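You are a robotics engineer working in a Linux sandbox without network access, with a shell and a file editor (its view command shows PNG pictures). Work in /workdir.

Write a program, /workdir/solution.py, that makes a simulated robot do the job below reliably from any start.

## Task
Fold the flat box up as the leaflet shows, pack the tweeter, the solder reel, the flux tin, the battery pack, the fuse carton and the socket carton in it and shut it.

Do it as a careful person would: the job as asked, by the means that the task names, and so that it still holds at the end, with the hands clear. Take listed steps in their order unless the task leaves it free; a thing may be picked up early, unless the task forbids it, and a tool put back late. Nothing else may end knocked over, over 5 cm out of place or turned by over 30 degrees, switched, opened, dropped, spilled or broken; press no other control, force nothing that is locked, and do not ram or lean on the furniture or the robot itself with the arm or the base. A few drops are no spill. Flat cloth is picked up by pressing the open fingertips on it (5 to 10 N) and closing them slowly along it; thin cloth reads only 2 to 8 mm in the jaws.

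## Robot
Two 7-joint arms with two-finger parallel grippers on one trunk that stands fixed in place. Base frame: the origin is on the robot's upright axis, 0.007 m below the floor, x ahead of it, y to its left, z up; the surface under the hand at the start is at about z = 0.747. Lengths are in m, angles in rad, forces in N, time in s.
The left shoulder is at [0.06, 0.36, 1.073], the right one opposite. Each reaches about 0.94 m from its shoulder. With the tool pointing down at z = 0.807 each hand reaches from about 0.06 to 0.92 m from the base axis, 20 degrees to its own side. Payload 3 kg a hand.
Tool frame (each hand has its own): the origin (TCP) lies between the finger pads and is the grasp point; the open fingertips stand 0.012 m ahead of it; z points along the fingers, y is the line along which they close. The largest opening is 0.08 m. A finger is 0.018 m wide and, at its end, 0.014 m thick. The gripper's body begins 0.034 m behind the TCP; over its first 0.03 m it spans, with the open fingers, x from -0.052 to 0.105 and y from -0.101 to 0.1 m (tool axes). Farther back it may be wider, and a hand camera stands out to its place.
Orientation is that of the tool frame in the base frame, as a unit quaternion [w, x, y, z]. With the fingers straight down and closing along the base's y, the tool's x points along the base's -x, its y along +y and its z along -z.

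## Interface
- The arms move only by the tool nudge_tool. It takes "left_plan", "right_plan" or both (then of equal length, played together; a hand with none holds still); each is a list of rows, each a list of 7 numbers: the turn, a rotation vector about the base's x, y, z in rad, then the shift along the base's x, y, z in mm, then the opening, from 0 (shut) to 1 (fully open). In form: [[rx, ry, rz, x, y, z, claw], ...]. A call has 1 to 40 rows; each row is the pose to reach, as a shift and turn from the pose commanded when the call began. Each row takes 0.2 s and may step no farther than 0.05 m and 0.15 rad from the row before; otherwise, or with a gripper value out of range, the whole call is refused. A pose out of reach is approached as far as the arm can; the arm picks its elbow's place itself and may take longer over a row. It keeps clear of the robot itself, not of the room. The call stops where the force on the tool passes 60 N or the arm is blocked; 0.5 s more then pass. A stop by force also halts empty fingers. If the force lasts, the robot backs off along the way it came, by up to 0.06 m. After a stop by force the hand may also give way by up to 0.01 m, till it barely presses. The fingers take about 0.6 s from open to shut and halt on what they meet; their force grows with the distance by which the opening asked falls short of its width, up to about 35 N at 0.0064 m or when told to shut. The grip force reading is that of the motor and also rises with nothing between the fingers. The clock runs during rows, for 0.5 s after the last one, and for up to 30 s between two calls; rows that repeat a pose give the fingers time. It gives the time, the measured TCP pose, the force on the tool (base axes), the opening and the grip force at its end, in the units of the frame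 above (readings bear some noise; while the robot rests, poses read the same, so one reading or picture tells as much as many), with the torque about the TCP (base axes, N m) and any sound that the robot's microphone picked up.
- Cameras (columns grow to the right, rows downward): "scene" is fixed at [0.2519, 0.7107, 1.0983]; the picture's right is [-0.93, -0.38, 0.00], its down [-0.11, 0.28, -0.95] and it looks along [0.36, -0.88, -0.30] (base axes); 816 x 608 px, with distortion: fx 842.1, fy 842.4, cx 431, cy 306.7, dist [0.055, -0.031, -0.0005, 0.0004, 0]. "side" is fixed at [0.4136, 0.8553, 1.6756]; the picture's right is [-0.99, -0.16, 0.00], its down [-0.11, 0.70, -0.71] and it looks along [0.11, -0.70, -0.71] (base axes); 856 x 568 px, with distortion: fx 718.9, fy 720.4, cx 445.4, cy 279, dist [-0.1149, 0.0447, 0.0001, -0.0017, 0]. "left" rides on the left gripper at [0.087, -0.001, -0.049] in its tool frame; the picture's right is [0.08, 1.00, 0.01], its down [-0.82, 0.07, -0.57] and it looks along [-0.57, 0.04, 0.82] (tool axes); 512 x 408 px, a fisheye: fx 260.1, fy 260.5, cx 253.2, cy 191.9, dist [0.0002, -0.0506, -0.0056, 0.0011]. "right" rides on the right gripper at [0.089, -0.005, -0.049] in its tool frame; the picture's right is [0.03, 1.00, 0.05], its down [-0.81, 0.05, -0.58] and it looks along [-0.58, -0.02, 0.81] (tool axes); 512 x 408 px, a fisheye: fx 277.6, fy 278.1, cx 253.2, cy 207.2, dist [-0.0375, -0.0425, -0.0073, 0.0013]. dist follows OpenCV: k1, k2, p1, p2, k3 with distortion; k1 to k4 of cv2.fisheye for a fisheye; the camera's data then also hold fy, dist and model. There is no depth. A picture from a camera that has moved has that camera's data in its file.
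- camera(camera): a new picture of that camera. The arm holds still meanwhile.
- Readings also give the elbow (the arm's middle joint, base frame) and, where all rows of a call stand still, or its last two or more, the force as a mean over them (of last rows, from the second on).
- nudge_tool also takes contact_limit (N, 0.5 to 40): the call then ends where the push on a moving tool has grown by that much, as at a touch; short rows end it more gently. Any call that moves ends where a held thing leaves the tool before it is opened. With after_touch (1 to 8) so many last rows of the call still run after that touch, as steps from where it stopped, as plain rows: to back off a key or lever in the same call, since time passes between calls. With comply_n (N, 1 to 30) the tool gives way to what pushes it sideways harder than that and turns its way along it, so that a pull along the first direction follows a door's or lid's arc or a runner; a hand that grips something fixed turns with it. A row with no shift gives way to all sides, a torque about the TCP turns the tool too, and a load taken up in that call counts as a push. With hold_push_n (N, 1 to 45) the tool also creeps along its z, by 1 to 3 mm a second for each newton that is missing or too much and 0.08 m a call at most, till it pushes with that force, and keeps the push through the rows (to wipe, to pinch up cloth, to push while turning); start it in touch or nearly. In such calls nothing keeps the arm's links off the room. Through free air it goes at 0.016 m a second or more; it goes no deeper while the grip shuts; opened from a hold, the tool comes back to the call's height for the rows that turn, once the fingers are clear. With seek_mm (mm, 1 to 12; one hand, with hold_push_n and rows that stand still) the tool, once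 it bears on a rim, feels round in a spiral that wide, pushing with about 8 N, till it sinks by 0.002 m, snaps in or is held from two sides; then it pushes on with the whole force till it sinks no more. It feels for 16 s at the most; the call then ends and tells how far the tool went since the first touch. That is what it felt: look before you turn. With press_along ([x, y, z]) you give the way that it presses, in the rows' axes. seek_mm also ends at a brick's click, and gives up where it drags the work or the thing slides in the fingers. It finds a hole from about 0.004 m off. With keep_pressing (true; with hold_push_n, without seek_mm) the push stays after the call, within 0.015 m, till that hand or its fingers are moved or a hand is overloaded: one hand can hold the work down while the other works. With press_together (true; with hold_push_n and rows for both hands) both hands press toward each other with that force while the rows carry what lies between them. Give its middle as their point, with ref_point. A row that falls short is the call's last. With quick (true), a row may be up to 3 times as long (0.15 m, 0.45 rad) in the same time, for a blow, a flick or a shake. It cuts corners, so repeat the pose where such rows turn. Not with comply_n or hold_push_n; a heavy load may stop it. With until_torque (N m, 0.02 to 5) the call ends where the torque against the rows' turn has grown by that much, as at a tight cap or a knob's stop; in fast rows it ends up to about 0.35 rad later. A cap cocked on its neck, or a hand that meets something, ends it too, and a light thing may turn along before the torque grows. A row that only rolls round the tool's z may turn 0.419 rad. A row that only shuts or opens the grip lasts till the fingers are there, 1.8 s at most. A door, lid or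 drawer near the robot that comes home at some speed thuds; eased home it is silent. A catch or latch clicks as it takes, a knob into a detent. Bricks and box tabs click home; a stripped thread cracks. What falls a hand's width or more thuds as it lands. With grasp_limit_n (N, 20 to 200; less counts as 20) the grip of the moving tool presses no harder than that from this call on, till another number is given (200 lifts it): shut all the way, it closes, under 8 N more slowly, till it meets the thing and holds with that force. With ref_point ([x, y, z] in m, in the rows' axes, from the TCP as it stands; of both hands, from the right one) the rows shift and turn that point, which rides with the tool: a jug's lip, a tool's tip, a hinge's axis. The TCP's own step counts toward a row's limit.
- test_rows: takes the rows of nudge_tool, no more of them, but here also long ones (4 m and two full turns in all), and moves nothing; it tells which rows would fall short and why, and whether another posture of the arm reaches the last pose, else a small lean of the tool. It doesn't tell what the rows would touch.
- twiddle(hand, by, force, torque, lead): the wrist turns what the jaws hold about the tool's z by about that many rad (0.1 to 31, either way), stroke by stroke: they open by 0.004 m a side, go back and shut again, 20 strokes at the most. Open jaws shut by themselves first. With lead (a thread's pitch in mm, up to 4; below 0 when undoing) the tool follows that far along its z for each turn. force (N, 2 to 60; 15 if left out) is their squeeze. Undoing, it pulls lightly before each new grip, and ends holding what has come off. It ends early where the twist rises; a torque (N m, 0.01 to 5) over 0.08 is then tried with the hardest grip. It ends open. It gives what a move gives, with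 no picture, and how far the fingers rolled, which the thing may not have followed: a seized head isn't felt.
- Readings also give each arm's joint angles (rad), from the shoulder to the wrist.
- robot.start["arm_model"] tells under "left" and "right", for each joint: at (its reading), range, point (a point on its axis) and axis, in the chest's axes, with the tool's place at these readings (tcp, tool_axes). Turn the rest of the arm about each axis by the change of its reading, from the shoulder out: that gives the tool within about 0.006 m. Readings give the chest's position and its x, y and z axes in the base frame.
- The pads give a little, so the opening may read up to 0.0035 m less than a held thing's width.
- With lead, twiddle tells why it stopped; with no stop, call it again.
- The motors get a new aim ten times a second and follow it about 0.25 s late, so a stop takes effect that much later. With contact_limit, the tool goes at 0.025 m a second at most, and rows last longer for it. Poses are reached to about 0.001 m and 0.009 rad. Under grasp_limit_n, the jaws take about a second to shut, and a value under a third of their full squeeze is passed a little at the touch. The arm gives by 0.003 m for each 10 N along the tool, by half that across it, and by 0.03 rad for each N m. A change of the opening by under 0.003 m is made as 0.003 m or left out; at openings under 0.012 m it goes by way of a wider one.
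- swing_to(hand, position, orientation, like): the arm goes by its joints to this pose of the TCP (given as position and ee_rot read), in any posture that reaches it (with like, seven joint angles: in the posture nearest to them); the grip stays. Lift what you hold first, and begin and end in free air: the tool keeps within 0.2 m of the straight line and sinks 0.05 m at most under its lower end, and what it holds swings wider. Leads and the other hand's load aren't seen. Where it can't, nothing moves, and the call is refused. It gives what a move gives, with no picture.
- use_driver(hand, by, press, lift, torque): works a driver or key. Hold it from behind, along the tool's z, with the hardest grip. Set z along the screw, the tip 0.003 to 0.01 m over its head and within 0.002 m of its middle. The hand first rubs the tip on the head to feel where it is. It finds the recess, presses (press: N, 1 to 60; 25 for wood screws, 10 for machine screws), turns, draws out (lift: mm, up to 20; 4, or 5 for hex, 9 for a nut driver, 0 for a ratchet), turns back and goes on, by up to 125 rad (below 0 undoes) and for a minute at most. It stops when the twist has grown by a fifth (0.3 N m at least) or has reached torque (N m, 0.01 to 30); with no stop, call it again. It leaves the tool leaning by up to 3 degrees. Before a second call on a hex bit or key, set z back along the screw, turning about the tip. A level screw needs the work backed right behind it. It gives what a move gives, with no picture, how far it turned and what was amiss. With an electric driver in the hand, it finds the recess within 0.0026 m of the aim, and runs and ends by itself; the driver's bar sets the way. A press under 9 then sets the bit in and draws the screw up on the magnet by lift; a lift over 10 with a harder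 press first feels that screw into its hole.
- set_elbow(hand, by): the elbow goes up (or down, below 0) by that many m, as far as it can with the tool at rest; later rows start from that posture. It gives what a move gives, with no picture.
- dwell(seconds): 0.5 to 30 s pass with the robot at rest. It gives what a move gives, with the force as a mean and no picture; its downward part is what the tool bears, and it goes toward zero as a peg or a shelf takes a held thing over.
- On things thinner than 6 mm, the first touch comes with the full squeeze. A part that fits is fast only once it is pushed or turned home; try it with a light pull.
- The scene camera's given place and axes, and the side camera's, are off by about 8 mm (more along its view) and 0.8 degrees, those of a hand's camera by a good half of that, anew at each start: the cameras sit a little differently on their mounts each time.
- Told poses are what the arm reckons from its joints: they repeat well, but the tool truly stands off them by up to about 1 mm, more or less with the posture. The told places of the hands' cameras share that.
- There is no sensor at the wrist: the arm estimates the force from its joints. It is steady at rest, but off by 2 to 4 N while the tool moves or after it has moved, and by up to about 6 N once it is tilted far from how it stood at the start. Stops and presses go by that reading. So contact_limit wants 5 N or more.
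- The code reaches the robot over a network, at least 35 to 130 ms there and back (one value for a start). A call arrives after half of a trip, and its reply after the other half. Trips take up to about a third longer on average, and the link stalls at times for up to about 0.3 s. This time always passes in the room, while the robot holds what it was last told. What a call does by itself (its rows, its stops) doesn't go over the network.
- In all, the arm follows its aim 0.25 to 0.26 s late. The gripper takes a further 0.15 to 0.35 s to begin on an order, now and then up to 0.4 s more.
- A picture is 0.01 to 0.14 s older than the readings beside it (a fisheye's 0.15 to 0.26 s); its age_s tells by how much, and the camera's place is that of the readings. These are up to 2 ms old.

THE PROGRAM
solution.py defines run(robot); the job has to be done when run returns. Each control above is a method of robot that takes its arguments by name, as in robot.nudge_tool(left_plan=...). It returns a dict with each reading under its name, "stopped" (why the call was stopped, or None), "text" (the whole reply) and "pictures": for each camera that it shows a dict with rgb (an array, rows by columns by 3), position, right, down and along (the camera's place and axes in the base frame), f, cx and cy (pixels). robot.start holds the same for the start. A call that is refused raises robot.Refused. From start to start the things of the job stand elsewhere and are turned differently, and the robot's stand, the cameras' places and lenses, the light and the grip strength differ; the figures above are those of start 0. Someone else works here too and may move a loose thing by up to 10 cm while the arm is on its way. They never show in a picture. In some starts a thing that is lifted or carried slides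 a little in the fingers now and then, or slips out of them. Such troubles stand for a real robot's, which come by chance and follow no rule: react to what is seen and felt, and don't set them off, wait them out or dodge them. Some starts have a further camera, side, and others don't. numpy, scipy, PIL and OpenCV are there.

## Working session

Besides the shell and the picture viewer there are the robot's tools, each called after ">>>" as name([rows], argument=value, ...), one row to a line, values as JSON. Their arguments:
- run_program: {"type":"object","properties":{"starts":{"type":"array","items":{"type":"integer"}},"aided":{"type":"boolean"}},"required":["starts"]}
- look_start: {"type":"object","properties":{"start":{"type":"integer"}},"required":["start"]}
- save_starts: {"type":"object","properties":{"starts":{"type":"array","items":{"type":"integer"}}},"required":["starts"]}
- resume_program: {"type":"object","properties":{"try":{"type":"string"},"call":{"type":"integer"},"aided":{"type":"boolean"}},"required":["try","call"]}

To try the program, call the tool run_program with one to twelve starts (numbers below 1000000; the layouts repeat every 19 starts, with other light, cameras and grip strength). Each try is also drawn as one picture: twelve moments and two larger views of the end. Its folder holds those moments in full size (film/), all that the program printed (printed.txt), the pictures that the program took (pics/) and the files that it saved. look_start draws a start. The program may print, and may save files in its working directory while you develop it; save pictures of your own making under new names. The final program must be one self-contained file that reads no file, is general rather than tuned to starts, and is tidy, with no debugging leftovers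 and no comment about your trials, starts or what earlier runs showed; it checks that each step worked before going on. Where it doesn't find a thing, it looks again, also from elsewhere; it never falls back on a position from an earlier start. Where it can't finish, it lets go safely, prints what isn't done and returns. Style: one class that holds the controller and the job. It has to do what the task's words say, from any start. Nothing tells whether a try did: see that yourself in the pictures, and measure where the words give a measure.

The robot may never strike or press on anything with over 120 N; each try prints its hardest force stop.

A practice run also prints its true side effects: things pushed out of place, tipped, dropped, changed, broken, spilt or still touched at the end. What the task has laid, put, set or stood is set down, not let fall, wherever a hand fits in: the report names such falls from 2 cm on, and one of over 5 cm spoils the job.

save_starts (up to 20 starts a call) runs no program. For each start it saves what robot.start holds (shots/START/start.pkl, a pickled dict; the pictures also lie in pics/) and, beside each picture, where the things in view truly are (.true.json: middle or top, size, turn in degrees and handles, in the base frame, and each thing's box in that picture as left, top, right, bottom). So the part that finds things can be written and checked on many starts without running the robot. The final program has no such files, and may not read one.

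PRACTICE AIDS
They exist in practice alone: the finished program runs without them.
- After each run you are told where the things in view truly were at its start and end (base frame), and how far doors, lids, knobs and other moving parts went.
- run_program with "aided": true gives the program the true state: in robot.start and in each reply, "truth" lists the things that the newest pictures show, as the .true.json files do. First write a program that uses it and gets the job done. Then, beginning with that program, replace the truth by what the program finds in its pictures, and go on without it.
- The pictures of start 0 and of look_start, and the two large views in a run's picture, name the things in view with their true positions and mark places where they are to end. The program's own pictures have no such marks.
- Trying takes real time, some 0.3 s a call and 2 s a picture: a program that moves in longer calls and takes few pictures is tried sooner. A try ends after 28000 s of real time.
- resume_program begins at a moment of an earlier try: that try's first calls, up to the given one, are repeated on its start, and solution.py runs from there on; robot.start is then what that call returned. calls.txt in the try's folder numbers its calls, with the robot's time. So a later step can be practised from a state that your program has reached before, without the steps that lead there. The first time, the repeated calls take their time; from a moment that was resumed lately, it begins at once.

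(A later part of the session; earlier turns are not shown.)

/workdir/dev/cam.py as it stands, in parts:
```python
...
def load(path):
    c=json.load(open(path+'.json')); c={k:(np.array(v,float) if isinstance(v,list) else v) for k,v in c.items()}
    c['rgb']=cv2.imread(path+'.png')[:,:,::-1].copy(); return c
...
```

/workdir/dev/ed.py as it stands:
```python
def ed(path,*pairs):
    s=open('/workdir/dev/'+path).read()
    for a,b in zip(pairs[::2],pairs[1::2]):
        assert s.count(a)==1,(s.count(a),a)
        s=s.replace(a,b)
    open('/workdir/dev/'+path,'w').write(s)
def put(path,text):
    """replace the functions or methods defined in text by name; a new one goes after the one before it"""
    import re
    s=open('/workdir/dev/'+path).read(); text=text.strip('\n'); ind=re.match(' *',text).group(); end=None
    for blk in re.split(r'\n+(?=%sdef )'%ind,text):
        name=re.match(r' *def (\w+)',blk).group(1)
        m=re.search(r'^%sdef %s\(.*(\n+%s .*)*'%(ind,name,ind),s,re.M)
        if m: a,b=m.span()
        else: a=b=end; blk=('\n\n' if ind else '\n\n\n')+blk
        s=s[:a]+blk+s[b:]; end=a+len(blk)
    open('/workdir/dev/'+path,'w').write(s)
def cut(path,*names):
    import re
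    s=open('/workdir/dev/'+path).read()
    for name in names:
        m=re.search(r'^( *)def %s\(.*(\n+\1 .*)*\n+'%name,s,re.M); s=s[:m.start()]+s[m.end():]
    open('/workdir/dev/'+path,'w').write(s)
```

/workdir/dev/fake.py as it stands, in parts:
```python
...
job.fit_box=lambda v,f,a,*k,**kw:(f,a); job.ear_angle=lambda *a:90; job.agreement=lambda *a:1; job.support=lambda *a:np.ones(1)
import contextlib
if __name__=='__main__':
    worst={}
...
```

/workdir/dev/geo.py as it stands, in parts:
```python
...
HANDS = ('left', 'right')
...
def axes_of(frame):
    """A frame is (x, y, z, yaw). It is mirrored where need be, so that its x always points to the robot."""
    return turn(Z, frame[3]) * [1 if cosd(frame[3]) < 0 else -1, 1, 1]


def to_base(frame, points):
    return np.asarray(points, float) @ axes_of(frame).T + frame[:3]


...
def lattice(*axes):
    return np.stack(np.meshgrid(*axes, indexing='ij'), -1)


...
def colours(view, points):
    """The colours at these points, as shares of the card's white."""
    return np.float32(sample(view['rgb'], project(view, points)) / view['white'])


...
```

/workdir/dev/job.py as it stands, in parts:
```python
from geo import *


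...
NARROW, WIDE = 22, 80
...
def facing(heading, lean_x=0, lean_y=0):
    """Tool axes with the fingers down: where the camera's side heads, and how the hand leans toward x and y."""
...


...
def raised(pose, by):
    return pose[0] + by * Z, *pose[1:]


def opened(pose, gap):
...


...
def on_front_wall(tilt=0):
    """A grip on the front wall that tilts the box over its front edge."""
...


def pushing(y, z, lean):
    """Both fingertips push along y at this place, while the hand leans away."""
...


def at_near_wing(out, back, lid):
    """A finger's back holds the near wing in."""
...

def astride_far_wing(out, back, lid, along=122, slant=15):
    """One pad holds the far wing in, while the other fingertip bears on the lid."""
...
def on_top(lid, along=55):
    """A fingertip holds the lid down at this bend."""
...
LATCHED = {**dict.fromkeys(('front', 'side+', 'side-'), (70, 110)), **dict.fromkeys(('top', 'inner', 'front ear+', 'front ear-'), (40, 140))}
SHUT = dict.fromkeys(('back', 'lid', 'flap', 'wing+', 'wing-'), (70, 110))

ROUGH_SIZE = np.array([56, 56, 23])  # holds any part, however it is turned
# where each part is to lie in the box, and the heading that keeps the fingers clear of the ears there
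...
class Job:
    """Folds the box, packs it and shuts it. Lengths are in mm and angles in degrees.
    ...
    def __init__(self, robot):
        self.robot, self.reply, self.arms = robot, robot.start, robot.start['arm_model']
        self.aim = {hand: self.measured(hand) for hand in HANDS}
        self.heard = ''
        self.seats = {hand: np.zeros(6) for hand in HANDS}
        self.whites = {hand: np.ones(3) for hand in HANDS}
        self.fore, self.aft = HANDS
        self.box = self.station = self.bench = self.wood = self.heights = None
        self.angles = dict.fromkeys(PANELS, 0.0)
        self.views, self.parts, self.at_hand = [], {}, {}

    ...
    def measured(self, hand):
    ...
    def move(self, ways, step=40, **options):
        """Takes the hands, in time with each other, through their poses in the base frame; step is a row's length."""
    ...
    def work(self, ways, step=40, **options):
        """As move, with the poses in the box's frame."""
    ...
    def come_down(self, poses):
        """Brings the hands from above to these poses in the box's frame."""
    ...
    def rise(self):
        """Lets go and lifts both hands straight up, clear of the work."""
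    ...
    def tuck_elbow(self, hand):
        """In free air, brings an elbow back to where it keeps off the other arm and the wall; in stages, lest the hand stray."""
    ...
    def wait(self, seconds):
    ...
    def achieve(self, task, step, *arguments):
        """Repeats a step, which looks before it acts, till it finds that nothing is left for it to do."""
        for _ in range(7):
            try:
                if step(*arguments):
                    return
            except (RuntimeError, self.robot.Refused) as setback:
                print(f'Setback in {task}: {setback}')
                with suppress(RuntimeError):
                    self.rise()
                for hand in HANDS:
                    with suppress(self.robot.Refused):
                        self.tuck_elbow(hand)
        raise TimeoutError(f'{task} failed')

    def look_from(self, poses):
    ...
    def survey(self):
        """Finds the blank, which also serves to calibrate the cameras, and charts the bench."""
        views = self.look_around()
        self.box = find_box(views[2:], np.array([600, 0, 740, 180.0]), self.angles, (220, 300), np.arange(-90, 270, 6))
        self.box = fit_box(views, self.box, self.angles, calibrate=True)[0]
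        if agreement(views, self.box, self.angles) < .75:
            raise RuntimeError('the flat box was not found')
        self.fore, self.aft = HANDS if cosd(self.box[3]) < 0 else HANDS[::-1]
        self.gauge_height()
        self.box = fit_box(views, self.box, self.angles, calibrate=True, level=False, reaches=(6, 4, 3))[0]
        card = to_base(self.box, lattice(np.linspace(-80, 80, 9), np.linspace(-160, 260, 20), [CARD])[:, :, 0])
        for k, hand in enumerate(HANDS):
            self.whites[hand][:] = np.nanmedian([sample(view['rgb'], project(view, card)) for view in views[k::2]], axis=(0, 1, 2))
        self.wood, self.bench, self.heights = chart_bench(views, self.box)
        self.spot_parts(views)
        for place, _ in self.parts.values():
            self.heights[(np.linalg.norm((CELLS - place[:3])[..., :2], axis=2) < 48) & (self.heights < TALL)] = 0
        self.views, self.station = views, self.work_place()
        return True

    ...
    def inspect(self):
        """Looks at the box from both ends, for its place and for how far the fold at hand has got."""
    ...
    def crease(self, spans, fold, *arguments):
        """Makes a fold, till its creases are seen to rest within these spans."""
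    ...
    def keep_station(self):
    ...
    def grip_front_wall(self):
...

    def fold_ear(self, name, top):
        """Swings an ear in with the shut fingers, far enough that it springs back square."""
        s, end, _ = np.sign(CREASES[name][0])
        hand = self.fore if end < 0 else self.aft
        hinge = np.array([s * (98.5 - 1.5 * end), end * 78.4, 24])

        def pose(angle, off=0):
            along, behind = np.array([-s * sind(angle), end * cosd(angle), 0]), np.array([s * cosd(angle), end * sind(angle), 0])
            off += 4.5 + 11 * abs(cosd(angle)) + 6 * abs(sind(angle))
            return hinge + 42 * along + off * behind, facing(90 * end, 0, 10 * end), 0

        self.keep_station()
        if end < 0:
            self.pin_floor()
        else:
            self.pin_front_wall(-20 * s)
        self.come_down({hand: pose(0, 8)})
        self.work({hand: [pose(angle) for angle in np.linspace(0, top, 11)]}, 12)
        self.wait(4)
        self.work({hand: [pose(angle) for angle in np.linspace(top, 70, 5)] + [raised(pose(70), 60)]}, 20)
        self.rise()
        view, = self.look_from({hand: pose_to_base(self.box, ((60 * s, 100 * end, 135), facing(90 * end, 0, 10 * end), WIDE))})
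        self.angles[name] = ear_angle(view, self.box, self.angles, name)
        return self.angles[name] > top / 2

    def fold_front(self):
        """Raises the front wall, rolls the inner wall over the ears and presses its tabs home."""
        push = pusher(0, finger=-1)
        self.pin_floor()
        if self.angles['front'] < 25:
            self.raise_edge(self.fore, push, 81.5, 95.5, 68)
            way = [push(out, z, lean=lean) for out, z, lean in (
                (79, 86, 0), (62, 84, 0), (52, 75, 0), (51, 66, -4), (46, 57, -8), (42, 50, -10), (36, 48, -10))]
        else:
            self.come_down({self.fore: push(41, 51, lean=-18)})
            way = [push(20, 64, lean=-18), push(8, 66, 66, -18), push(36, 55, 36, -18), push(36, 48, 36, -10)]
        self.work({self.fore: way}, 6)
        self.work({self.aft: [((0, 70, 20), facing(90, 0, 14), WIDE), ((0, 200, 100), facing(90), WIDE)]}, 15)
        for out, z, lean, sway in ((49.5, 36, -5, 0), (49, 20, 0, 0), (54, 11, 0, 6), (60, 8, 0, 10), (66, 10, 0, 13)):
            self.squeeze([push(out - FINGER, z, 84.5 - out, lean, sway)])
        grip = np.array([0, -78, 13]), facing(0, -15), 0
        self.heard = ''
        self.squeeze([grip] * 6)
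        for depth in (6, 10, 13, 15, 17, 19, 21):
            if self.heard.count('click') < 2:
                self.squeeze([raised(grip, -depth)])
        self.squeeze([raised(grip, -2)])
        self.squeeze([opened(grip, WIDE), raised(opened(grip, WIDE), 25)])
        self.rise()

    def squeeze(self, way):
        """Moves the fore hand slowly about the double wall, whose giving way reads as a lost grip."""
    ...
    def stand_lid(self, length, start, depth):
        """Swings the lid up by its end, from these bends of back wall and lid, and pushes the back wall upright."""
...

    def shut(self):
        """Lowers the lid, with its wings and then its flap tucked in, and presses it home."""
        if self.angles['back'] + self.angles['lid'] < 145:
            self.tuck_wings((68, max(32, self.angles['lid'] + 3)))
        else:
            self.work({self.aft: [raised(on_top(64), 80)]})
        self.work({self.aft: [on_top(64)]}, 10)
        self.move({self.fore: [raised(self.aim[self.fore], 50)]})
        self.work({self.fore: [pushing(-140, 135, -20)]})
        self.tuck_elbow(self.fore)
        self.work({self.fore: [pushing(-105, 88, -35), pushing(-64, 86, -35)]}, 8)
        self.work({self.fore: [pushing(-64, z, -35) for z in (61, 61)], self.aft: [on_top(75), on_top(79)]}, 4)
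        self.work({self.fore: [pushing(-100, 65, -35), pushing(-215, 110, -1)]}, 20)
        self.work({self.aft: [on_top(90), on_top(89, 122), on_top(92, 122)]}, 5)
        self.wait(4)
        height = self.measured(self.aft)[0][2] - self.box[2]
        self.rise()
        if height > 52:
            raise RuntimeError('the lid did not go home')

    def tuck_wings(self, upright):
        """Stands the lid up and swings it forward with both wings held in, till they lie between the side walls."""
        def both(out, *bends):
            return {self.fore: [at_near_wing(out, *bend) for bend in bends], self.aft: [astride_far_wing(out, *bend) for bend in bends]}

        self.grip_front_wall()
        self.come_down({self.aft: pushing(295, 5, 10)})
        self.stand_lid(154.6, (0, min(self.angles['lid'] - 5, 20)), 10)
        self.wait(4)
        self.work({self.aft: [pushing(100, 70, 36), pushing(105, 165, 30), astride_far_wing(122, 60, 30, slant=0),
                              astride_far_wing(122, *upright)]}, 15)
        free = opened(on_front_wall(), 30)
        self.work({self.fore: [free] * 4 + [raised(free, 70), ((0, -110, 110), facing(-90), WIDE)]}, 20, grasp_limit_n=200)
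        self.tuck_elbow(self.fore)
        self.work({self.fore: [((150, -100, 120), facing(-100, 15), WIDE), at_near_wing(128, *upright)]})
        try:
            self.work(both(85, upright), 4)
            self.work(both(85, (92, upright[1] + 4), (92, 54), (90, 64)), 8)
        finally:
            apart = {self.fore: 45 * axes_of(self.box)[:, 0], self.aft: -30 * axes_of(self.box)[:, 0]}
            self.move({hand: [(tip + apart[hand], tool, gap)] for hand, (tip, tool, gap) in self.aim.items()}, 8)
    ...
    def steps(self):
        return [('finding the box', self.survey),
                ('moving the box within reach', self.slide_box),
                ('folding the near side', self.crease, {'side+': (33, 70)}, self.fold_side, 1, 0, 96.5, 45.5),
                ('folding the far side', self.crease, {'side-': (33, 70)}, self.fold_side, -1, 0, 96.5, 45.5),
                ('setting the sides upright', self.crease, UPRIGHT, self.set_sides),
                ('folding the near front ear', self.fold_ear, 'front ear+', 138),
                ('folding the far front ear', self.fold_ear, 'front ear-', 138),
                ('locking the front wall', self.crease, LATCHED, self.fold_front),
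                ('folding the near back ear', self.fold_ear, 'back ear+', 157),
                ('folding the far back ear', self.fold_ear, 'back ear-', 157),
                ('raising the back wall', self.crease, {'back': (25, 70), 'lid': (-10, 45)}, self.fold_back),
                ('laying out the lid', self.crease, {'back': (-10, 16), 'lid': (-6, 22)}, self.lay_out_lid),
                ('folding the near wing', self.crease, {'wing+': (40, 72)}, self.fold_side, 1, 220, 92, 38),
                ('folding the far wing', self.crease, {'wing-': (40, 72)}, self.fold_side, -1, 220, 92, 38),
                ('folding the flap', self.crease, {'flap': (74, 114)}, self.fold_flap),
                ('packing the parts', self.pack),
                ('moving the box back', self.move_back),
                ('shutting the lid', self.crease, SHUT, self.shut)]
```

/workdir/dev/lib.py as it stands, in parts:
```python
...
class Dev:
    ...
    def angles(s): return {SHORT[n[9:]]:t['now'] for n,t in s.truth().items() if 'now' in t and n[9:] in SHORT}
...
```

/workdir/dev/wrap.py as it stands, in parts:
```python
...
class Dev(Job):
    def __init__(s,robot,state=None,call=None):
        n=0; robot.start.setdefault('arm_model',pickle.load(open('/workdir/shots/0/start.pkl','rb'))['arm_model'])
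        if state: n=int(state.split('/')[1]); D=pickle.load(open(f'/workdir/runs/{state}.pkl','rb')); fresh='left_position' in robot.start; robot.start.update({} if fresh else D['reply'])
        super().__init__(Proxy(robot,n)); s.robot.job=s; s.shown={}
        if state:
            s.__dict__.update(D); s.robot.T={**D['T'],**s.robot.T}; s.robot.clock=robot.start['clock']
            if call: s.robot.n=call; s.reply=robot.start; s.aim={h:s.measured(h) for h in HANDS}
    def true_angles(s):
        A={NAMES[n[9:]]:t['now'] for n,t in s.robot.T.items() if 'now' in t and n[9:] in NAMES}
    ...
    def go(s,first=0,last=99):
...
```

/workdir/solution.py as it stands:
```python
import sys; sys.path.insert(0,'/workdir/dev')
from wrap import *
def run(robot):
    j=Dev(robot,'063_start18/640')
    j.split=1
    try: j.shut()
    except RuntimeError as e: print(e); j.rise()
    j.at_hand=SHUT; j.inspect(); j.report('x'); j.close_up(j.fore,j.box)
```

View /workdir/dev/a.png

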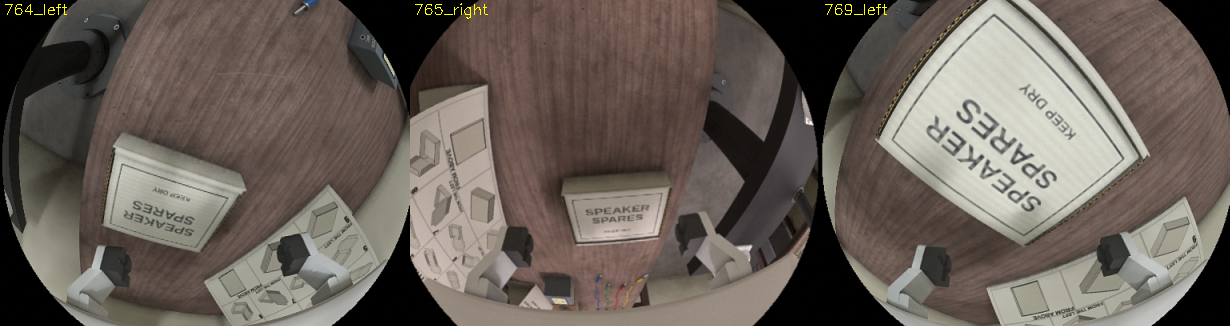

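```bash
cd /workdir/dev; python - <<'E'
from ed import *
put('job.py','''
    def contents_show(self):
        floor = to_base(self.box, lattice(np.arange(-80, 81, 4), np.arange(-30, 61, 4), [18])[:, :, 0])
        return np.mean(np.ptp(np.nan_to_num(colours(self.views[0], floor)), axis=2) > .2) > .02
''') if 0 else None
put('job.py','''
    def shut(self):
        """Lowers the lid, with its wings and then its flap tucked in, till it lies level and hides the parts' colours."""
        self.inspect()
        floor = to_base(self.box, lattice(np.arange(-80, 81, 4), np.arange(-30, 61, 4), [18])[:, :, 0])
        if np.mean(np.ptp(np.nan_to_num(colours(self.views[0], floor)), axis=2) > .2) > .02:
            self.keep_station()
            self.tuck_wings()
        elif self.angles['back'] + self.angles['lid'] > 172 and self.lid_height < 52:
            return True
        else:
            self.work({self.aft: [raised(on_top(64), 80)]})
        self.tuck_flap()

    def tuck_wings(self):
        """Stands the lid up and swings it forward with both wings held in, till they lie between the side walls."""
        def both(*bends):
            return {self.fore: [at_near_wing(85, *bend) for bend in bends], self.aft: [astride_far_wing(85, *bend) for bend in bends]}

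        self.grip_front_wall()
        self.come_down({self.aft: pushing(295, 5, 10)})
        self.stand_lid(154.6, (0, min(self.angles['lid'] - 5, 20)), 10)
        self.angles, self.at_hand = {**self.angles, 'back': 58, 'lid': 35}, SHUT
        self.wait(4)
        self.work({self.aft: [pushing(100, 70, 36), pushing(105, 165, 30), astride_far_wing(122, 60, 30, slant=0),
                              astride_far_wing(122, 74, 36)]}, 15)
        free = opened(on_front_wall(), 30)
        self.work({self.fore: [free] * 4 + [raised(free, 70), ((0, -125, 110), facing(-90), WIDE)]}, 20, grasp_limit_n=200)
        self.tuck_elbow(self.fore)
        self.work({self.fore: [((150, -100, 120), facing(-100, 15), WIDE), at_near_wing(128, 74, 36)]})
        try:
            self.work(both((74, 36)), 4)
            self.work(both((92, 38), (92, 54), (90, 64)), 8)
        finally:
            apart = {self.fore: 45 * axes_of(self.box)[:, 0], self.aft: -30 * axes_of(self.box)[:, 0]}
            self.move({hand: [(tip + apart[hand], tool, gap)] for hand, (tip, tool, gap) in self.aim.items()}, 8)

    def tuck_flap(self):
        """Guides the flap in behind the front wall, and presses the lid home."""
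        self.work({self.aft: [on_top(64)]}, 10)
        self.move({self.fore: [raised(self.aim[self.fore], 50)]})
        self.work({self.fore: [pushing(-140, 135, -20)]})
        self.tuck_elbow(self.fore)
        self.work({self.fore: [pushing(-105, 82, -35), pushing(-64, 80, -35)]}, 8)
        self.work({self.fore: [pushing(-64, 61, -35)], self.aft: [on_top(75), on_top(81)]}, 4)
        self.work({self.fore: [pushing(-100, 65, -35), pushing(-215, 110, -1)]}, 20)
        self.work({self.aft: [on_top(90), on_top(89, 122), on_top(92, 122)]}, 5)
        self.wait(4)
        self.lid_height = self.measured(self.aft)[0][2] - self.box[2]
        self.rise()
''')
put('job.py','''
    def fold_ear(self, name, top):
        PLACEHOLDER
''') if 0 else None
ed('job.py','''    def fold_front(self):''','''    def lock_front(self):
        """The front wall is locked once it is seen to stand and both of its tabs have been heard to click."""
        return self.crease(LATCHED, self.fold_front) and self.heard.count('click') > 1

    def fold_front(self):''',
"self.crease, LATCHED, self.fold_front)","self.lock_front)",
"self.crease, SHUT, self.shut)]\n",'''self.shut)]

    def run(self):
        steps = self.steps()
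        for k, step in enumerate(steps):
            try:
                self.achieve(*step)
            except TimeoutError as failure:
                self.back_off()
                return print(f'Gave up {failure}. Not done:', ', '.join(task for task, *_ in steps[k:]))
        print('The box is folded, packed and shut.')
''',
'''            except (RuntimeError, self.robot.Refused) as setback:
                print(f'Setback in {task}: {setback}')
                with suppress(RuntimeError):
                    self.rise()
                for hand in HANDS:
                    with suppress(self.robot.Refused):
                        self.tuck_elbow(hand)
        raise TimeoutError(f'{task} failed')
''','''            except (RuntimeError, ValueError, self.robot.Refused) as setback:
                print(f'Setback in {task}: {setback}')
                self.back_off()
        raise TimeoutError(task)

    def back_off(self):
        with suppress(RuntimeError, self.robot.Refused):
            self.rise()
        for hand in HANDS:
            with suppress(self.robot.Refused):
                self.tuck_elbow(hand)
''',
'''        self.heard = ''
        self.seats''','''        self.heard, self.lid_height = '', np.inf
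        self.seats''',
'''        self.box = self.station = self.bench = self.wood = self.heights = None''',
'''        self.box = IN_REACH.copy()
        self.station = self.bench = self.wood = self.heights = None''',
"np.array([600, 0, 740, 180.0])","IN_REACH",
'''ROUGH_SIZE =''','''IN_REACH = np.array([600, 0, 740, 180.0])  # the middle of the region that is searched for the blank
ROUGH_SIZE =''',
"SHUT = dict.fromkeys(('back', 'lid', 'flap', 'wing+', 'wing-'), (70, 110))","SHUT = dict.fromkeys(('back', 'lid', 'flap', 'wing+', 'wing-'), (80, 100))",
'''        self.heard = ''
        self.squeeze([grip] * 6)''','''        self.squeeze([grip] * 6)''')
E
cat > build.py <<'E'
g=open('/workdir/dev/geo.py').read(); j=open('/workdir/dev/job.py').read().replace('from geo import *\n','')
open('/workdir/solution.py','w').write('"""Folds a flat mailer box as its leaflet shows, packs six parts in it and shuts it."""\n'+g.rstrip()+'\n'+j.rstrip()+'\n\n\ndef run(robot):\n    Job(robot).run()\n')
E
python - <<'E'
import pickle,glob
from job import *
for f in ['063_start18/640','065_start18/689','066_start18/703']+[p[8:-4] for p in sorted(glob.glob('../runs/063_start18/6[5-9]?.pkl'))]:
    D=pickle.load(open(f'../runs/{f}.pkl','rb'))
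    floor = to_base(D['box'], lattice(np.arange(-80, 81, 4), np.arange(-30, 61, 4), [18])[:, :, 0])
    if D['views']:
        v=D['views'][0]; v['rgb']=np.float32(v['rgb']); c=np.ptp(np.nan_to_num(colours(v,floor)),axis=2); print(f,[np.mean(c>t).round(3) for t in (.05,.1,.15,.2,.3)])
E
ls ../runs/063_start13/*.pkl ../runs/063_start6/*.pkl | tr '\n' ' ' | sed 's/..\/runs\/063_start//g'; cat ../runs/063_start13/rep.txt | cut -c1-170 | tail -12
```

```text
063_start18/640 [np.float64(0.524), np.float64(0.432), np.float64(0.383), np.float64(0.347), np.float64(0.294)]
065_start18/689 [np.float64(0.351), np.float64(0.181), np.float64(0.141), np.float64(0.117), np.float64(0.106)]
066_start18/703 [np.float64(0.0), np.float64(0.0), np.float64(0.0), np.float64(0.0), np.float64(0.0)]
063_start18/663 [np.float64(0.53), np.float64(0.456), np.float64(0.385), np.float64(0.353), np.float64(0.299)]
13/117.pkl 13/142.pkl 13/158.pkl 13/173.pkl 13/178.pkl 13/193.pkl 13/198.pkl 13/234.pkl 13/24.pkl 13/255.pkl 13/290.pkl 13/297.pkl 13/304.pkl 13/311.pkl 13/318.pkl 13/325.pkl 13/332.pkl 13/338.pkl 13/79.pkl 13/91.pkl 13/c258.pkl 13/c27.pkl 13/c271.pkl 13/c274.pkl 13/c287.pkl 13/c32.pkl 13/c41.pkl 13/c45.pkl 13/c59.pkl 13/c62.pkl 13/c75.pkl 6/101.pkl 6/122.pkl 6/144.pkl 6/154.pkl 6/167.pkl 6/170.pkl 6/185.pkl 6/190.pkl 6/220.pkl 6/234.pkl 6/239.pkl 6/24.pkl 6/254.pkl 6/261.pkl 6/284.pkl 6/300.pkl 6/325.pkl 6/340.pkl 6/356.pkl 6/373.pkl 6/411.pkl 6/422.pkl 6/435.pkl 6/90.pkl 6/c28.pkl 6/c36.pkl 6/c377.pkl 6/c39.pkl 6/c390.pkl 6/c394.pkl 6/c408.pkl 6/c52.pkl 6/c55.pkl 6/c68.pkl 6/c72.pkl 6/c86.pkl 173 300s #5 0.00 b[-0. 2. 1.] y-0 fe+=80/82
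193 334s #6 0.00 b[-1. 1. 1.] y-0 fe-=78/78
  ! 249 fold_front ['stopped in row 2 (right hand): the force on the tool passed its limit at 71 N (the reading']
  ! 251 look_from ['heard: thud']
255 441s #7 0.87 b[4. 0. 1.] y-1 in=50/83 to=45/70 fr=42/79
  ! 293 lower ['stopped in row 5 (right hand): the force on the tool changed by as much as was asked; the ']
  ! 300 lower ['stopped in row 6 (right hand): the force on the tool changed by as much as was asked; the ']
  ! 307 lower ['stopped in row 5 (right hand): the force on the tool changed by as much as was asked; the ']
  ! 314 lower ['stopped in row 5 (right hand): the force on the tool changed by as much as was asked; the ']
  ! 321 lower ['stopped in row 5 (right hand): the force on the tool changed by as much as was asked; the ']
  ! 328 lower ['stopped in row 5 (right hand): the force on the tool changed by as much as was asked; the ']
338 571s #8 0.00 b[ 2. 43. 1.] y-1 in=53/83 to=42/70 fr=14/79
```

```bash
cd /workdir/dev; sed -i 's/axis=2) > .2) > .02:/axis=2) > .15) > .01:/' job.py; cat > R <<'E'
#!/bin/bash
# R state:first:last[:split] ...  -> resume script that picks the state by the robot's clock
cat > /workdir/solution.py <<EOF
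import sys; sys.path.insert(0,'/workdir/dev')
from wrap import *
def run(robot):
    st,a,b,*sp=min((x.split(':') for x in '$*'.split()),key=lambda x:abs(pickle.load(open(f'/workdir/runs/{x[0]}.pkl','rb'))['reply']['clock']-robot.start['clock']))
    j=Dev(robot,st); j.split=int(sp[0]) if sp else 0
    try: j.go(int(a),int(b))
    except (RuntimeError,TimeoutError) as e: print(e)
EOF
E
chmod +x R; ./R 063_start6/261:10:15:2 063_start13/198:7:8:1; python fake.py "[(520,30,180)]" side front wing flap | tail -9
```

```text
Traceback (most recent call last):
  File "/workdir/dev/fake.py", line 57, in <module>
    r.reset(); j.station=j.box; (f(*a) if 'ear' in n.split() else a[1](*a[2:])); j.inspect()
                                                                  ~^^^
IndexError: list index out of range
```

>>> resume_program(try="063_start6", call=261, aided=true)

```text
start 6: the program crashed; ended at 446 s after 0 calls; force stops 0; side effects: none; picture: runs/067_start6/film.png
truly, at the start (base frame, m): flat box middle [0.477, -0.091, 0.751], turned 160.0 degrees; tweeter middle [0.518, -0.49, 0.761], turned -19.0 degrees; flat box inside top [0.476, -0.092, 0.753], turned 160.0 degrees; solder reel middle [0.521, 0.14, 0.759], turned 51.0 degrees; flux tin middle [0.355, -0.452, 0.758], turned -35.0 degrees; battery pack middle [0.656, 0.144, 0.758], turned -45.0 degrees; fuse carton middle [0.471, 0.292, 0.759], turned -41.0 degrees; socket carton middle [0.631, -0.309, 0.76], turned 160.0 degrees; flat box wall top middle [0.522, 0.032, 0.751], turned to -0.0 degrees (shut 90.0, open 0.0); flat box inner wall middle [0.53, 0.055, 0.751], turned to 0.0 degrees (shut 90.0, open 0.0); flat box front wall middle [0.513, 0.007, 0.751], turned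 to -0.0 degrees (shut 90.0, open 0.0); flat box right front ear middle [0.402, 0.051, 0.751], turned to -0.0 degrees (shut 90.0, open 0.0); flat box left lid wing middle [0.508, -0.322, 0.751], turned to 0.0 degrees (shut 90.0, open 0.0); flat box lid middle [0.406, -0.281, 0.751], turned to -0.0 degrees (shut 90.0, open 0.0); flat box lid flap middle [0.374, -0.37, 0.751], turned to 0.0 degrees (shut 90.0, open 0.0); flat box right side middle [0.365, -0.049, 0.751], turned to 0.0 degrees (shut 90.0, open 0.0)
truly, at the end (base frame, m): flat box middle [0.449, 0.024, 0.751], turned 171.0 degrees; tweeter middle [0.518, -0.49, 0.761], turned -19.0 degrees; flat box inside top [0.448, 0.023, 0.753], turned 171.0 degrees; solder reel middle [0.587, 0.245, 0.759], turned 55.0 degrees; flux tin middle [0.563, -0.412, 0.758], turned -26.0 degrees; battery pack middle [0.656, 0.144, 0.758], turned -45.0 degrees; fuse carton middle [0.476, 0.304, 0.759], turned -8.0 degrees; socket carton middle [0.631, -0.309, 0.76], turned 160.0 degrees; flat box wall top middle [0.461, 0.102, 0.797], turned to 79.7 degrees (shut 90.0, open 0.0); flat box left front ear middle [0.528, 0.091, 0.774], turned to 89.6 degrees (shut 90.0, open 0.0); flat box front wall middle [0.461, 0.105, 0.774], turned to 89.5 degrees (shut 90.0, open 0.0); flat box inner wall middle [0.46, 0.098, 0.775], turned to 99.2 degrees (shut 90.0, open 0.0); flat box right front ear middle [0.393, 0.112, 0.774], turned to 89.6 degrees (shut 90.0, open 0.0); flat box left side middle [0.544, 0.009, 0.774], turned to 88.7 degrees (shut 90.0, open 0.0); flat box lid middle [0.417, -0.176, 0.751], turned to 0.0 degrees (shut 90.0, open 0.0); flat box left lid wing middle [0.525, -0.196, 0.751], turned to 0.1 degrees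 (shut 90.0, open 0.0)
truly, parts that move: flat box wall top turns from 90 (shut) to 0 (open) degrees: -0 at the start, -0 to 98.3 on the way, 79.7 at the end; flat box inner wall turns from 90 (shut) to 0 (open) degrees: 0 at the start, 0 to 109.2 on the way, 99.2 at the end; flat box front wall turns from 90 (shut) to 0 (open) degrees: -0 at the start, -0 to 92.3 on the way, 89.5 at the end; flat box right front ear turns from 90 (shut) to 0 (open) degrees: -0 at the start, -13.7 to 139.1 on the way, 89.6 at the end; flat box left lid wing turns from 90 (shut) to 0 (open) degrees: 0 at the start, 0 to 0.1 on the way, 0.1 at the end; flat box lid turns from 90 (shut) to 0 (open) degrees: -0 at the start, -0.1 to 0.1 on the way, 0 at the end; flat box lid flap turns from 90 (shut) to 0 (open) degrees: 0 at the start, 0 to 0.1 on the way, 0.1 at the end; flat box right side turns from 90 (shut) to 0 (open) degrees: 0 at the start, 0 to 142.9 on the way, 88.7 at the end
^^^^^^^^^^^^^^^^^^
  File "/workdir/dev/geo.py", line 211, in fit_box
    keep, offset, pixels, across = outline(view, *unpack(state))
                                   ~~~~~~~^^^^^^^^^^^^^^^^^^^^^^
  File "/workdir/dev/geo.py", line 159, in outline
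    seen = sample(view['grey'], pixels[:, None] + across[:, None] * np.array([[-4], [4]]))
  File "/workdir/dev/geo.py", line 125, in sample
    return cv2.remap(image, pixels[..., 0], pixels[..., 1], cv2.INTER_LINEAR, borderValue=(np.nan,) * 4)
           ~~~~~~~~~^^^^^^^^^^^^^^^^^^^^^^^^^^^^^^^^^^^^^^^^^^^^^^^^^^^^^^^^^^^^^^^^^^^^^^^^^^^^^^^^^^^^
cv2.error: OpenCV(4.12.0) /io/opencv/modules/imgproc/src/imgwarp.cpp:694: error: (-215:Assertion failed) !ssize.empty() in function 'remapBilinear'


During handling of the above exception, another exception occurred:

Traceback (most recent call last):
  File "solution.py", line 6, in run
    try: j.go(int(a),int(b))
         ~~~~^^^^^^^^^^^^^^^
  File "/workdir/dev/wrap.py", line 58, in go
    finally: s.report(f'#{k}')
             ~~~~~~~~^^^^^^^^^
  File "/workdir/dev/wrap.py", line 68, in report
    print(s.robot.n,f'{s.robot.clock:.0f}s',tag,'%.2f'%agreement(s.views,s.box,s.angles),' '.join(s.truth().split()),' '.join(f'{SH(k)}={v:.0f}/{s.angles[k]:.0f}' for k,v in A.items() if abs(v-s.told.get(k,0))>2.5 and not s.told.update({k:v})),file=open('rep.txt','a'))
                                                       ~~~~~~~~~^^^^^^^^^^^^^^^^^^^^^^^^
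  File "/workdir/dev/geo.py", line 230, in agreement
    marks = support(views, frame, angles)
  File "/workdir/dev/geo.py", line 223, in support
    keep, _, pixels, across = outline(view, frame, angles)
                              ~~~~~~~^^^^^^^^^^^^^^^^^^^^^
  File "/workdir/dev/geo.py", line 159, in outline
    seen = sample(view['grey'], pixels[:, None] + across[:, None] * np.array([[-4], [4]]))
  File "/workdir/dev/geo.py", line 125, in sample
    return cv2.remap(image, pixels[..., 0], pixels[..., 1], cv2.INTER_LINEAR, borderValue=(np.nan,) * 4)
           ~~~~~~~~~^^^^^^^^^^^^^^^^^^^^^^^^^^^^^^^^^^^^^^^^^^^^^^^^^^^^^^^^^^^^^^^^^^^^^^^^^^^^^^^^^^^^
cv2.error: OpenCV(4.12.0) /io/opencv/modules/imgproc/src/imgwarp.cpp:694: error: (-215:Assertion failed) !ssize.empty() in function 'remapBilinear'
```

>>> resume_program(try="063_start13", call=198, aided=true)

```text
start 13: the program crashed; ended at 340 s after 0 calls; force stops 0; side effects: none; picture: runs/068_start13/film.png
truly, at the start (base frame, m): flat box middle [0.555, 0.038, 0.732], turned -12.0 degrees; tweeter middle [0.694, -0.28, 0.742], turned 163.0 degrees; flat box inside top [0.555, 0.04, 0.733], turned -12.0 degrees; solder reel middle [0.801, 0.329, 0.741], turned -79.0 degrees; flux tin middle [0.443, 0.279, 0.74], turned 2.0 degrees; battery pack middle [0.51, 0.425, 0.739], turned 175.0 degrees; fuse carton middle [0.558, -0.332, 0.74], turned 123.0 degrees; socket carton middle [0.635, -0.416, 0.741], turned 57.0 degrees; flat box left lid wing middle [0.491, 0.263, 0.732], turned to 0.0 degrees (shut 90.0, open 0.0); flat box lid middle [0.597, 0.237, 0.732], turned to 0.0 degrees (shut 90.0, open 0.0); flat box lid flap middle [0.617, 0.33, 0.732], turned to 0.0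 degrees (shut 90.0, open 0.0); flat box right front ear middle [0.649, -0.091, 0.732], turned to -0.0 degrees (shut 90.0, open 0.0); flat box inner wall middle [0.523, -0.114, 0.732], turned to 0.0 degrees (shut 90.0, open 0.0); flat box left back ear middle [0.46, 0.165, 0.732], turned to 0.0 degrees (shut 90.0, open 0.0); flat box wall top middle [0.528, -0.089, 0.732], turned to -0.0 degrees (shut 90.0, open 0.0); flat box back wall middle [0.577, 0.14, 0.732], turned to -0.0 degrees (shut 90.0, open 0.0)
truly, at the end (base frame, m): flat box middle [0.518, -0.089, 0.732], turned 1.0 degrees; tweeter middle [0.694, -0.28, 0.742], turned 163.0 degrees; flat box inside top [0.518, -0.087, 0.734], turned 1.0 degrees; solder reel middle [0.801, 0.329, 0.741], turned -79.0 degrees; flux tin middle [0.419, 0.447, 0.74], turned 16.0 degrees; battery pack middle [0.51, 0.425, 0.739], turned 175.0 degrees; fuse carton middle [0.589, -0.332, 0.74], turned -177.0 degrees; socket carton middle [0.635, -0.416, 0.741], turned 57.0 degrees; flat box left front ear middle [0.447, -0.174, 0.76], turned to 79.6 degrees (shut 90.0, open 0.0); flat box right front ear middle [0.592, -0.171, 0.759], turned to 78.3 degrees (shut 90.0, open 0.0); flat box wall top middle [0.521, -0.219, 0.732], turned to 0.0 degrees (shut 90.0, open 0.0); flat box inner wall middle [0.522, -0.244, 0.732], turned to 0.0 degrees (shut 90.0, open 0.0); flat box front wall middle [0.52, -0.193, 0.732], turned to 0.0 degrees (shut 90.0, open 0.0); flat box lid middle [0.513, 0.114, 0.732], turned to -0.0 degrees (shut 90.0, open 0.0); flat box right lid wing middle [0.622, 0.12, 0.732], turned to 0.1 degrees (shut 90.0, open 0.0); flat box lid flap middle [0.511, 0.209, 0.732], turned to 0.1 degrees (shut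 90.0, open 0.0)
truly, parts that move: flat box left lid wing turns from 90 (shut) to 0 (open) degrees: 0 at the start, 0 to 0.2 on the way, 0.2 at the end; flat box lid turns from 90 (shut) to 0 (open) degrees: 0 at the start, 0 to 0.1 on the way, -0 at the end; flat box lid flap turns from 90 (shut) to 0 (open) degrees: 0 at the start, 0 to 0.1 on the way, 0.1 at the end; flat box right front ear turns from 90 (shut) to 0 (open) degrees: -0 at the start, -15.6 to 136.7 on the way, 78.3 at the end; flat box inner wall turns from 90 (shut) to 0 (open) degrees: 0 at the start, 0 to 0 on the way, 0 at the end; flat box left back ear turns from 90 (shut) to 0 (open) degrees: 0 at the start, -10.7 to 0 on the way, -0.9 at the end; flat box wall top turns from 90 (shut) to 0 (open) degrees: -0 at the start, -0 to -0 on the way, 0 at the end; flat box back wall turns from 90 (shut) to 0 (open) degrees: -0 at the start, -0 to -0 on the way, 0 at the end
^^^^^^^^^^^^^^^^^^
  File "/workdir/dev/geo.py", line 211, in fit_box
    keep, offset, pixels, across = outline(view, *unpack(state))
                                   ~~~~~~~^^^^^^^^^^^^^^^^^^^^^^
  File "/workdir/dev/geo.py", line 159, in outline
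    seen = sample(view['grey'], pixels[:, None] + across[:, None] * np.array([[-4], [4]]))
  File "/workdir/dev/geo.py", line 125, in sample
    return cv2.remap(image, pixels[..., 0], pixels[..., 1], cv2.INTER_LINEAR, borderValue=(np.nan,) * 4)
           ~~~~~~~~~^^^^^^^^^^^^^^^^^^^^^^^^^^^^^^^^^^^^^^^^^^^^^^^^^^^^^^^^^^^^^^^^^^^^^^^^^^^^^^^^^^^^
cv2.error: OpenCV(4.12.0) /io/opencv/modules/imgproc/src/imgwarp.cpp:694: error: (-215:Assertion failed) !ssize.empty() in function 'remapBilinear'


During handling of the above exception, another exception occurred:

Traceback (most recent call last):
  File "solution.py", line 6, in run
    try: j.go(int(a),int(b))
         ~~~~^^^^^^^^^^^^^^^
  File "/workdir/dev/wrap.py", line 58, in go
    finally: s.report(f'#{k}')
             ~~~~~~~~^^^^^^^^^
  File "/workdir/dev/wrap.py", line 68, in report
    print(s.robot.n,f'{s.robot.clock:.0f}s',tag,'%.2f'%agreement(s.views,s.box,s.angles),' '.join(s.truth().split()),' '.join(f'{SH(k)}={v:.0f}/{s.angles[k]:.0f}' for k,v in A.items() if abs(v-s.told.get(k,0))>2.5 and not s.told.update({k:v})),file=open('rep.txt','a'))
                                                       ~~~~~~~~~^^^^^^^^^^^^^^^^^^^^^^^^
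  File "/workdir/dev/geo.py", line 230, in agreement
    marks = support(views, frame, angles)
  File "/workdir/dev/geo.py", line 223, in support
    keep, _, pixels, across = outline(view, frame, angles)
                              ~~~~~~~^^^^^^^^^^^^^^^^^^^^^
  File "/workdir/dev/geo.py", line 159, in outline
    seen = sample(view['grey'], pixels[:, None] + across[:, None] * np.array([[-4], [4]]))
  File "/workdir/dev/geo.py", line 125, in sample
    return cv2.remap(image, pixels[..., 0], pixels[..., 1], cv2.INTER_LINEAR, borderValue=(np.nan,) * 4)
           ~~~~~~~~~^^^^^^^^^^^^^^^^^^^^^^^^^^^^^^^^^^^^^^^^^^^^^^^^^^^^^^^^^^^^^^^^^^^^^^^^^^^^^^^^^^^^
cv2.error: OpenCV(4.12.0) /io/opencv/modules/imgproc/src/imgwarp.cpp:694: error: (-215:Assertion failed) !ssize.empty() in function 'remapBilinear'
```

```bash
cd /workdir/dev; python - <<'E'
from ed import *
ed('wrap.py',"s.robot.clock=robot.start['clock']\n","s.robot.clock=robot.start['clock']\n            s.views=[{**v,'rgb':np.float32(v['rgb']),'grey':np.float32(v['rgb']).mean(2)} for v in s.views]\n")
ed('fake.py',"(f(*a) if 'ear' in n.split() else a[1](*a[2:]))","act(j,n,f,a)","import contextlib\n","def act(j,n,f,a): return f(*a) if 'ear' in n.split() else j.fold_front() if 'lock' in n else (j.tuck_wings(),j.tuck_flap()) if 'shut' in n else a[1](*a[2:])\n")
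ed('tr.py',"(f(*a) if 'ear' in n.split() else a[1](*a[2:]))","act(j,n,f,a)")
E
python fake.py "[(520,30,180)]" | tail -12
```

```text
ides upright
ar front ear link=[11]@fold_ear:633
ar front ear
e front wall
ear back ear
far back ear
he back wall
 out the lid
he near wing
the far wing link=[17]@raise_edge:569
ing the flap link=[22]@fold_flap:722
ting the lid link=[-9]@tuck_wings:782
```

>>> resume_program(try="063_start6", call=261, aided=true)

```text
start 6: the program ran to its end; ended at 847 s after 253 calls; force stops 0; side effects: none; picture: runs/069_start6/film.png
truly, at the start (base frame, m): flat box middle [0.477, -0.091, 0.751], turned 160.0 degrees; tweeter middle [0.518, -0.49, 0.761], turned -19.0 degrees; flat box inside top [0.476, -0.092, 0.753], turned 160.0 degrees; solder reel middle [0.521, 0.14, 0.759], turned 51.0 degrees; flux tin middle [0.355, -0.452, 0.758], turned -35.0 degrees; battery pack middle [0.656, 0.144, 0.758], turned -45.0 degrees; fuse carton middle [0.471, 0.292, 0.759], turned -41.0 degrees; socket carton middle [0.631, -0.309, 0.76], turned 160.0 degrees; flat box wall top middle [0.522, 0.032, 0.751], turned to -0.0 degrees (shut 90.0, open 0.0); flat box inner wall middle [0.53, 0.055, 0.751], turned to 0.0 degrees (shut 90.0, open 0.0); flat box front wall middle [0.513, 0.007, 0.751], turned to -0.0 degrees (shut 90.0, open 0.0); flat box right front ear middle [0.402, 0.051, 0.751], turned to -0.0 degrees (shut 90.0, open 0.0); flat box left lid wing middle [0.508, -0.322, 0.751], turned to 0.0 degrees (shut 90.0, open 0.0); flat box lid middle [0.406, -0.281, 0.751], turned to -0.0 degrees (shut 90.0, open 0.0); flat box lid flap middle [0.374, -0.37, 0.751], turned to 0.0 degrees (shut 90.0, open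 0.0); flat box right side middle [0.365, -0.049, 0.751], turned to 0.0 degrees (shut 90.0, open 0.0)
truly, at the end (base frame, m): flat box middle [0.431, 0.03, 0.751], turned 177.0 degrees; tweeter middle [0.518, -0.49, 0.761], turned -19.0 degrees; flat box inside top [0.43, 0.028, 0.753], turned 177.0 degrees; solder reel middle [0.587, 0.245, 0.759], turned 55.0 degrees; flux tin middle [0.563, -0.412, 0.758], turned -26.0 degrees; battery pack middle [0.656, 0.144, 0.758], turned -45.0 degrees; fuse carton middle [0.476, 0.304, 0.759], turned -8.0 degrees; socket carton middle [0.631, -0.309, 0.76], turned 160.0 degrees; flat box wall top middle [0.435, 0.108, 0.797], turned to 77.1 degrees (shut 90.0, open 0.0); flat box inner wall middle [0.435, 0.105, 0.776], turned to 101.8 degrees (shut 90.0, open 0.0); flat box front wall middle [0.435, 0.112, 0.774], turned to 89.5 degrees (shut 90.0, open 0.0); flat box lid flap middle [0.421, -0.136, 0.934], turned to -1.4 degrees (shut 90.0, open 0.0); flat box right side middle [0.334, 0.036, 0.774], turned to 88.7 degrees (shut 90.0, open 0.0); flat box left side middle [0.527, 0.024, 0.774], turned to 88.7 degrees (shut 90.0, open 0.0); flat box right back ear middle [0.354, -0.043, 0.774], turned to 91.6 degrees (shut 90.0, open 0.0); flat box left back ear middle [0.497, -0.052, 0.774], turned to 90.5 degrees (shut 90.0, open 0.0)
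truly, parts that move: flat box wall top turns from 90 (shut) to 0 (open) degrees: -0 at the start, -0 to 79.7 on the way, 77.1 at the end; flat box inner wall turns from 90 (shut) to 0 (open) degrees: 0 at the start, 0 to 103.5 on the way, 101.8 at the end; flat box front wall turns from 90 (shut) to 0 (open) degrees: -0 at the start, -0 to 90.5 on the way, 89.5 at the end; flat box right front ear turns from 90 (shut) to 0 (open) degrees: -0 at the start, -0 to -0 on the way, -0 at the end; flat box left lid wing turns from 90 (shut) to 0 (open) degrees: 0 at the start, 0 to 0.1 on the way, 0.1 at the end; flat box lid turns from 90 (shut) to 0 (open) degrees: -0 at the start, -0.5 to 97 on the way, 53 at the end; flat box lid flap turns from 90 (shut) to 0 (open) degrees: 0 at the start, -1.4 to 2.2 on the way, -1.4 at the end; flat box right side turns from 90 (shut) to 0 (open) degrees: 0 at the start, 0 to 88.8 on the way, 88.7 at the end
raising the back wall
```

>>> resume_program(try="063_start13", call=198, aided=true)

```text
start 13: the program ran to its end; ended at 424 s after 71 calls; force stops 0; side effects: none; picture: runs/070_start13/film.png
truly, at the start (base frame, m): flat box middle [0.555, 0.038, 0.732], turned -12.0 degrees; tweeter middle [0.694, -0.28, 0.742], turned 163.0 degrees; flat box inside top [0.555, 0.04, 0.733], turned -12.0 degrees; solder reel middle [0.801, 0.329, 0.741], turned -79.0 degrees; flux tin middle [0.443, 0.279, 0.74], turned 2.0 degrees; battery pack middle [0.51, 0.425, 0.739], turned 175.0 degrees; fuse carton middle [0.558, -0.332, 0.74], turned 123.0 degrees; socket carton middle [0.635, -0.416, 0.741], turned 57.0 degrees; flat box left lid wing middle [0.491, 0.263, 0.732], turned to 0.0 degrees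 (shut 90.0, open 0.0); flat box lid middle [0.597, 0.237, 0.732], turned to 0.0 degrees (shut 90.0, open 0.0); flat box lid flap middle [0.617, 0.33, 0.732], turned to 0.0 degrees (shut 90.0, open 0.0); flat box right front ear middle [0.649, -0.091, 0.732], turned to -0.0 degrees (shut 90.0, open 0.0); flat box inner wall middle [0.523, -0.114, 0.732], turned to 0.0 degrees (shut 90.0, open 0.0); flat box left back ear middle [0.46, 0.165, 0.732], turned to 0.0 degrees (shut 90.0, open 0.0); flat box wall top middle [0.528, -0.089, 0.732], turned to -0.0 degrees (shut 90.0, open 0.0); flat box back wall middle [0.577, 0.14, 0.732], turned to -0.0 degrees (shut 90.0, open 0.0)
truly, at the end (base frame, m): flat box middle [0.519, -0.091, 0.732], turned 1.0 degrees; tweeter middle [0.694, -0.28, 0.742], turned 163.0 degrees; flat box inside top [0.519, -0.089, 0.734], turned 1.0 degrees; solder reel middle [0.801, 0.329, 0.741], turned -79.0 degrees; flux tin middle [0.419, 0.447, 0.74], turned 16.0 degrees; battery pack middle [0.51, 0.425, 0.739], turned 175.0 degrees; fuse carton middle [0.589, -0.332, 0.74], turned -177.0 degrees; socket carton middle [0.635, -0.416, 0.741], turned 57.0 degrees; flat box wall top middle [0.521, -0.169, 0.778], turned to 79.6 degrees (shut 90.0, open 0.0); flat box front wall middle [0.521, -0.173, 0.755], turned to 89.5 degrees (shut 90.0, open 0.0); flat box inner wall middle [0.521, -0.165, 0.756], turned to 99.4 degrees (shut 90.0, open 0.0); flat box left front ear middle [0.452, -0.171, 0.755], turned to 89.6 degrees (shut 90.0, open 0.0); flat box right front ear middle [0.589, -0.168, 0.755], turned to 89.6 degrees (shut 90.0, open 0.0); flat box lid middle [0.515, 0.113, 0.732], turned to 0.0 degrees (shut 90.0, open 0.0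); flat box lid flap middle [0.513, 0.207, 0.732], turned to 0.1 degrees (shut 90.0, open 0.0); flat box right lid wing middle [0.624, 0.118, 0.732], turned to 0.1 degrees (shut 90.0, open 0.0)
truly, parts that move: flat box left lid wing turns from 90 (shut) to 0 (open) degrees: 0 at the start, 0 to 0 on the way, 0 at the end; flat box lid turns from 90 (shut) to 0 (open) degrees: 0 at the start, 0 to 0.1 on the way, 0 at the end; flat box lid flap turns from 90 (shut) to 0 (open) degrees: 0 at the start, 0 to 0.1 on the way, 0.1 at the end; flat box right front ear turns from 90 (shut) to 0 (open) degrees: -0 at the start, -0 to 112.3 on the way, 89.6 at the end; flat box inner wall turns from 90 (shut) to 0 (open) degrees: 0 at the start, 0 to 109.6 on the way, 99.4 at the end; flat box left back ear turns from 90 (shut) to 0 (open) degrees: 0 at the start, -0.9 to 0 on the way, -0.9 at the end; flat box wall top turns from 90 (shut) to 0 (open) degrees: -0 at the start, -0 to 98.1 on the way, 79.6 at the end; flat box back wall turns from 90 (shut) to 0 (open) degrees: -0 at the start, -0 to -0 on the way, -0 at the end
```

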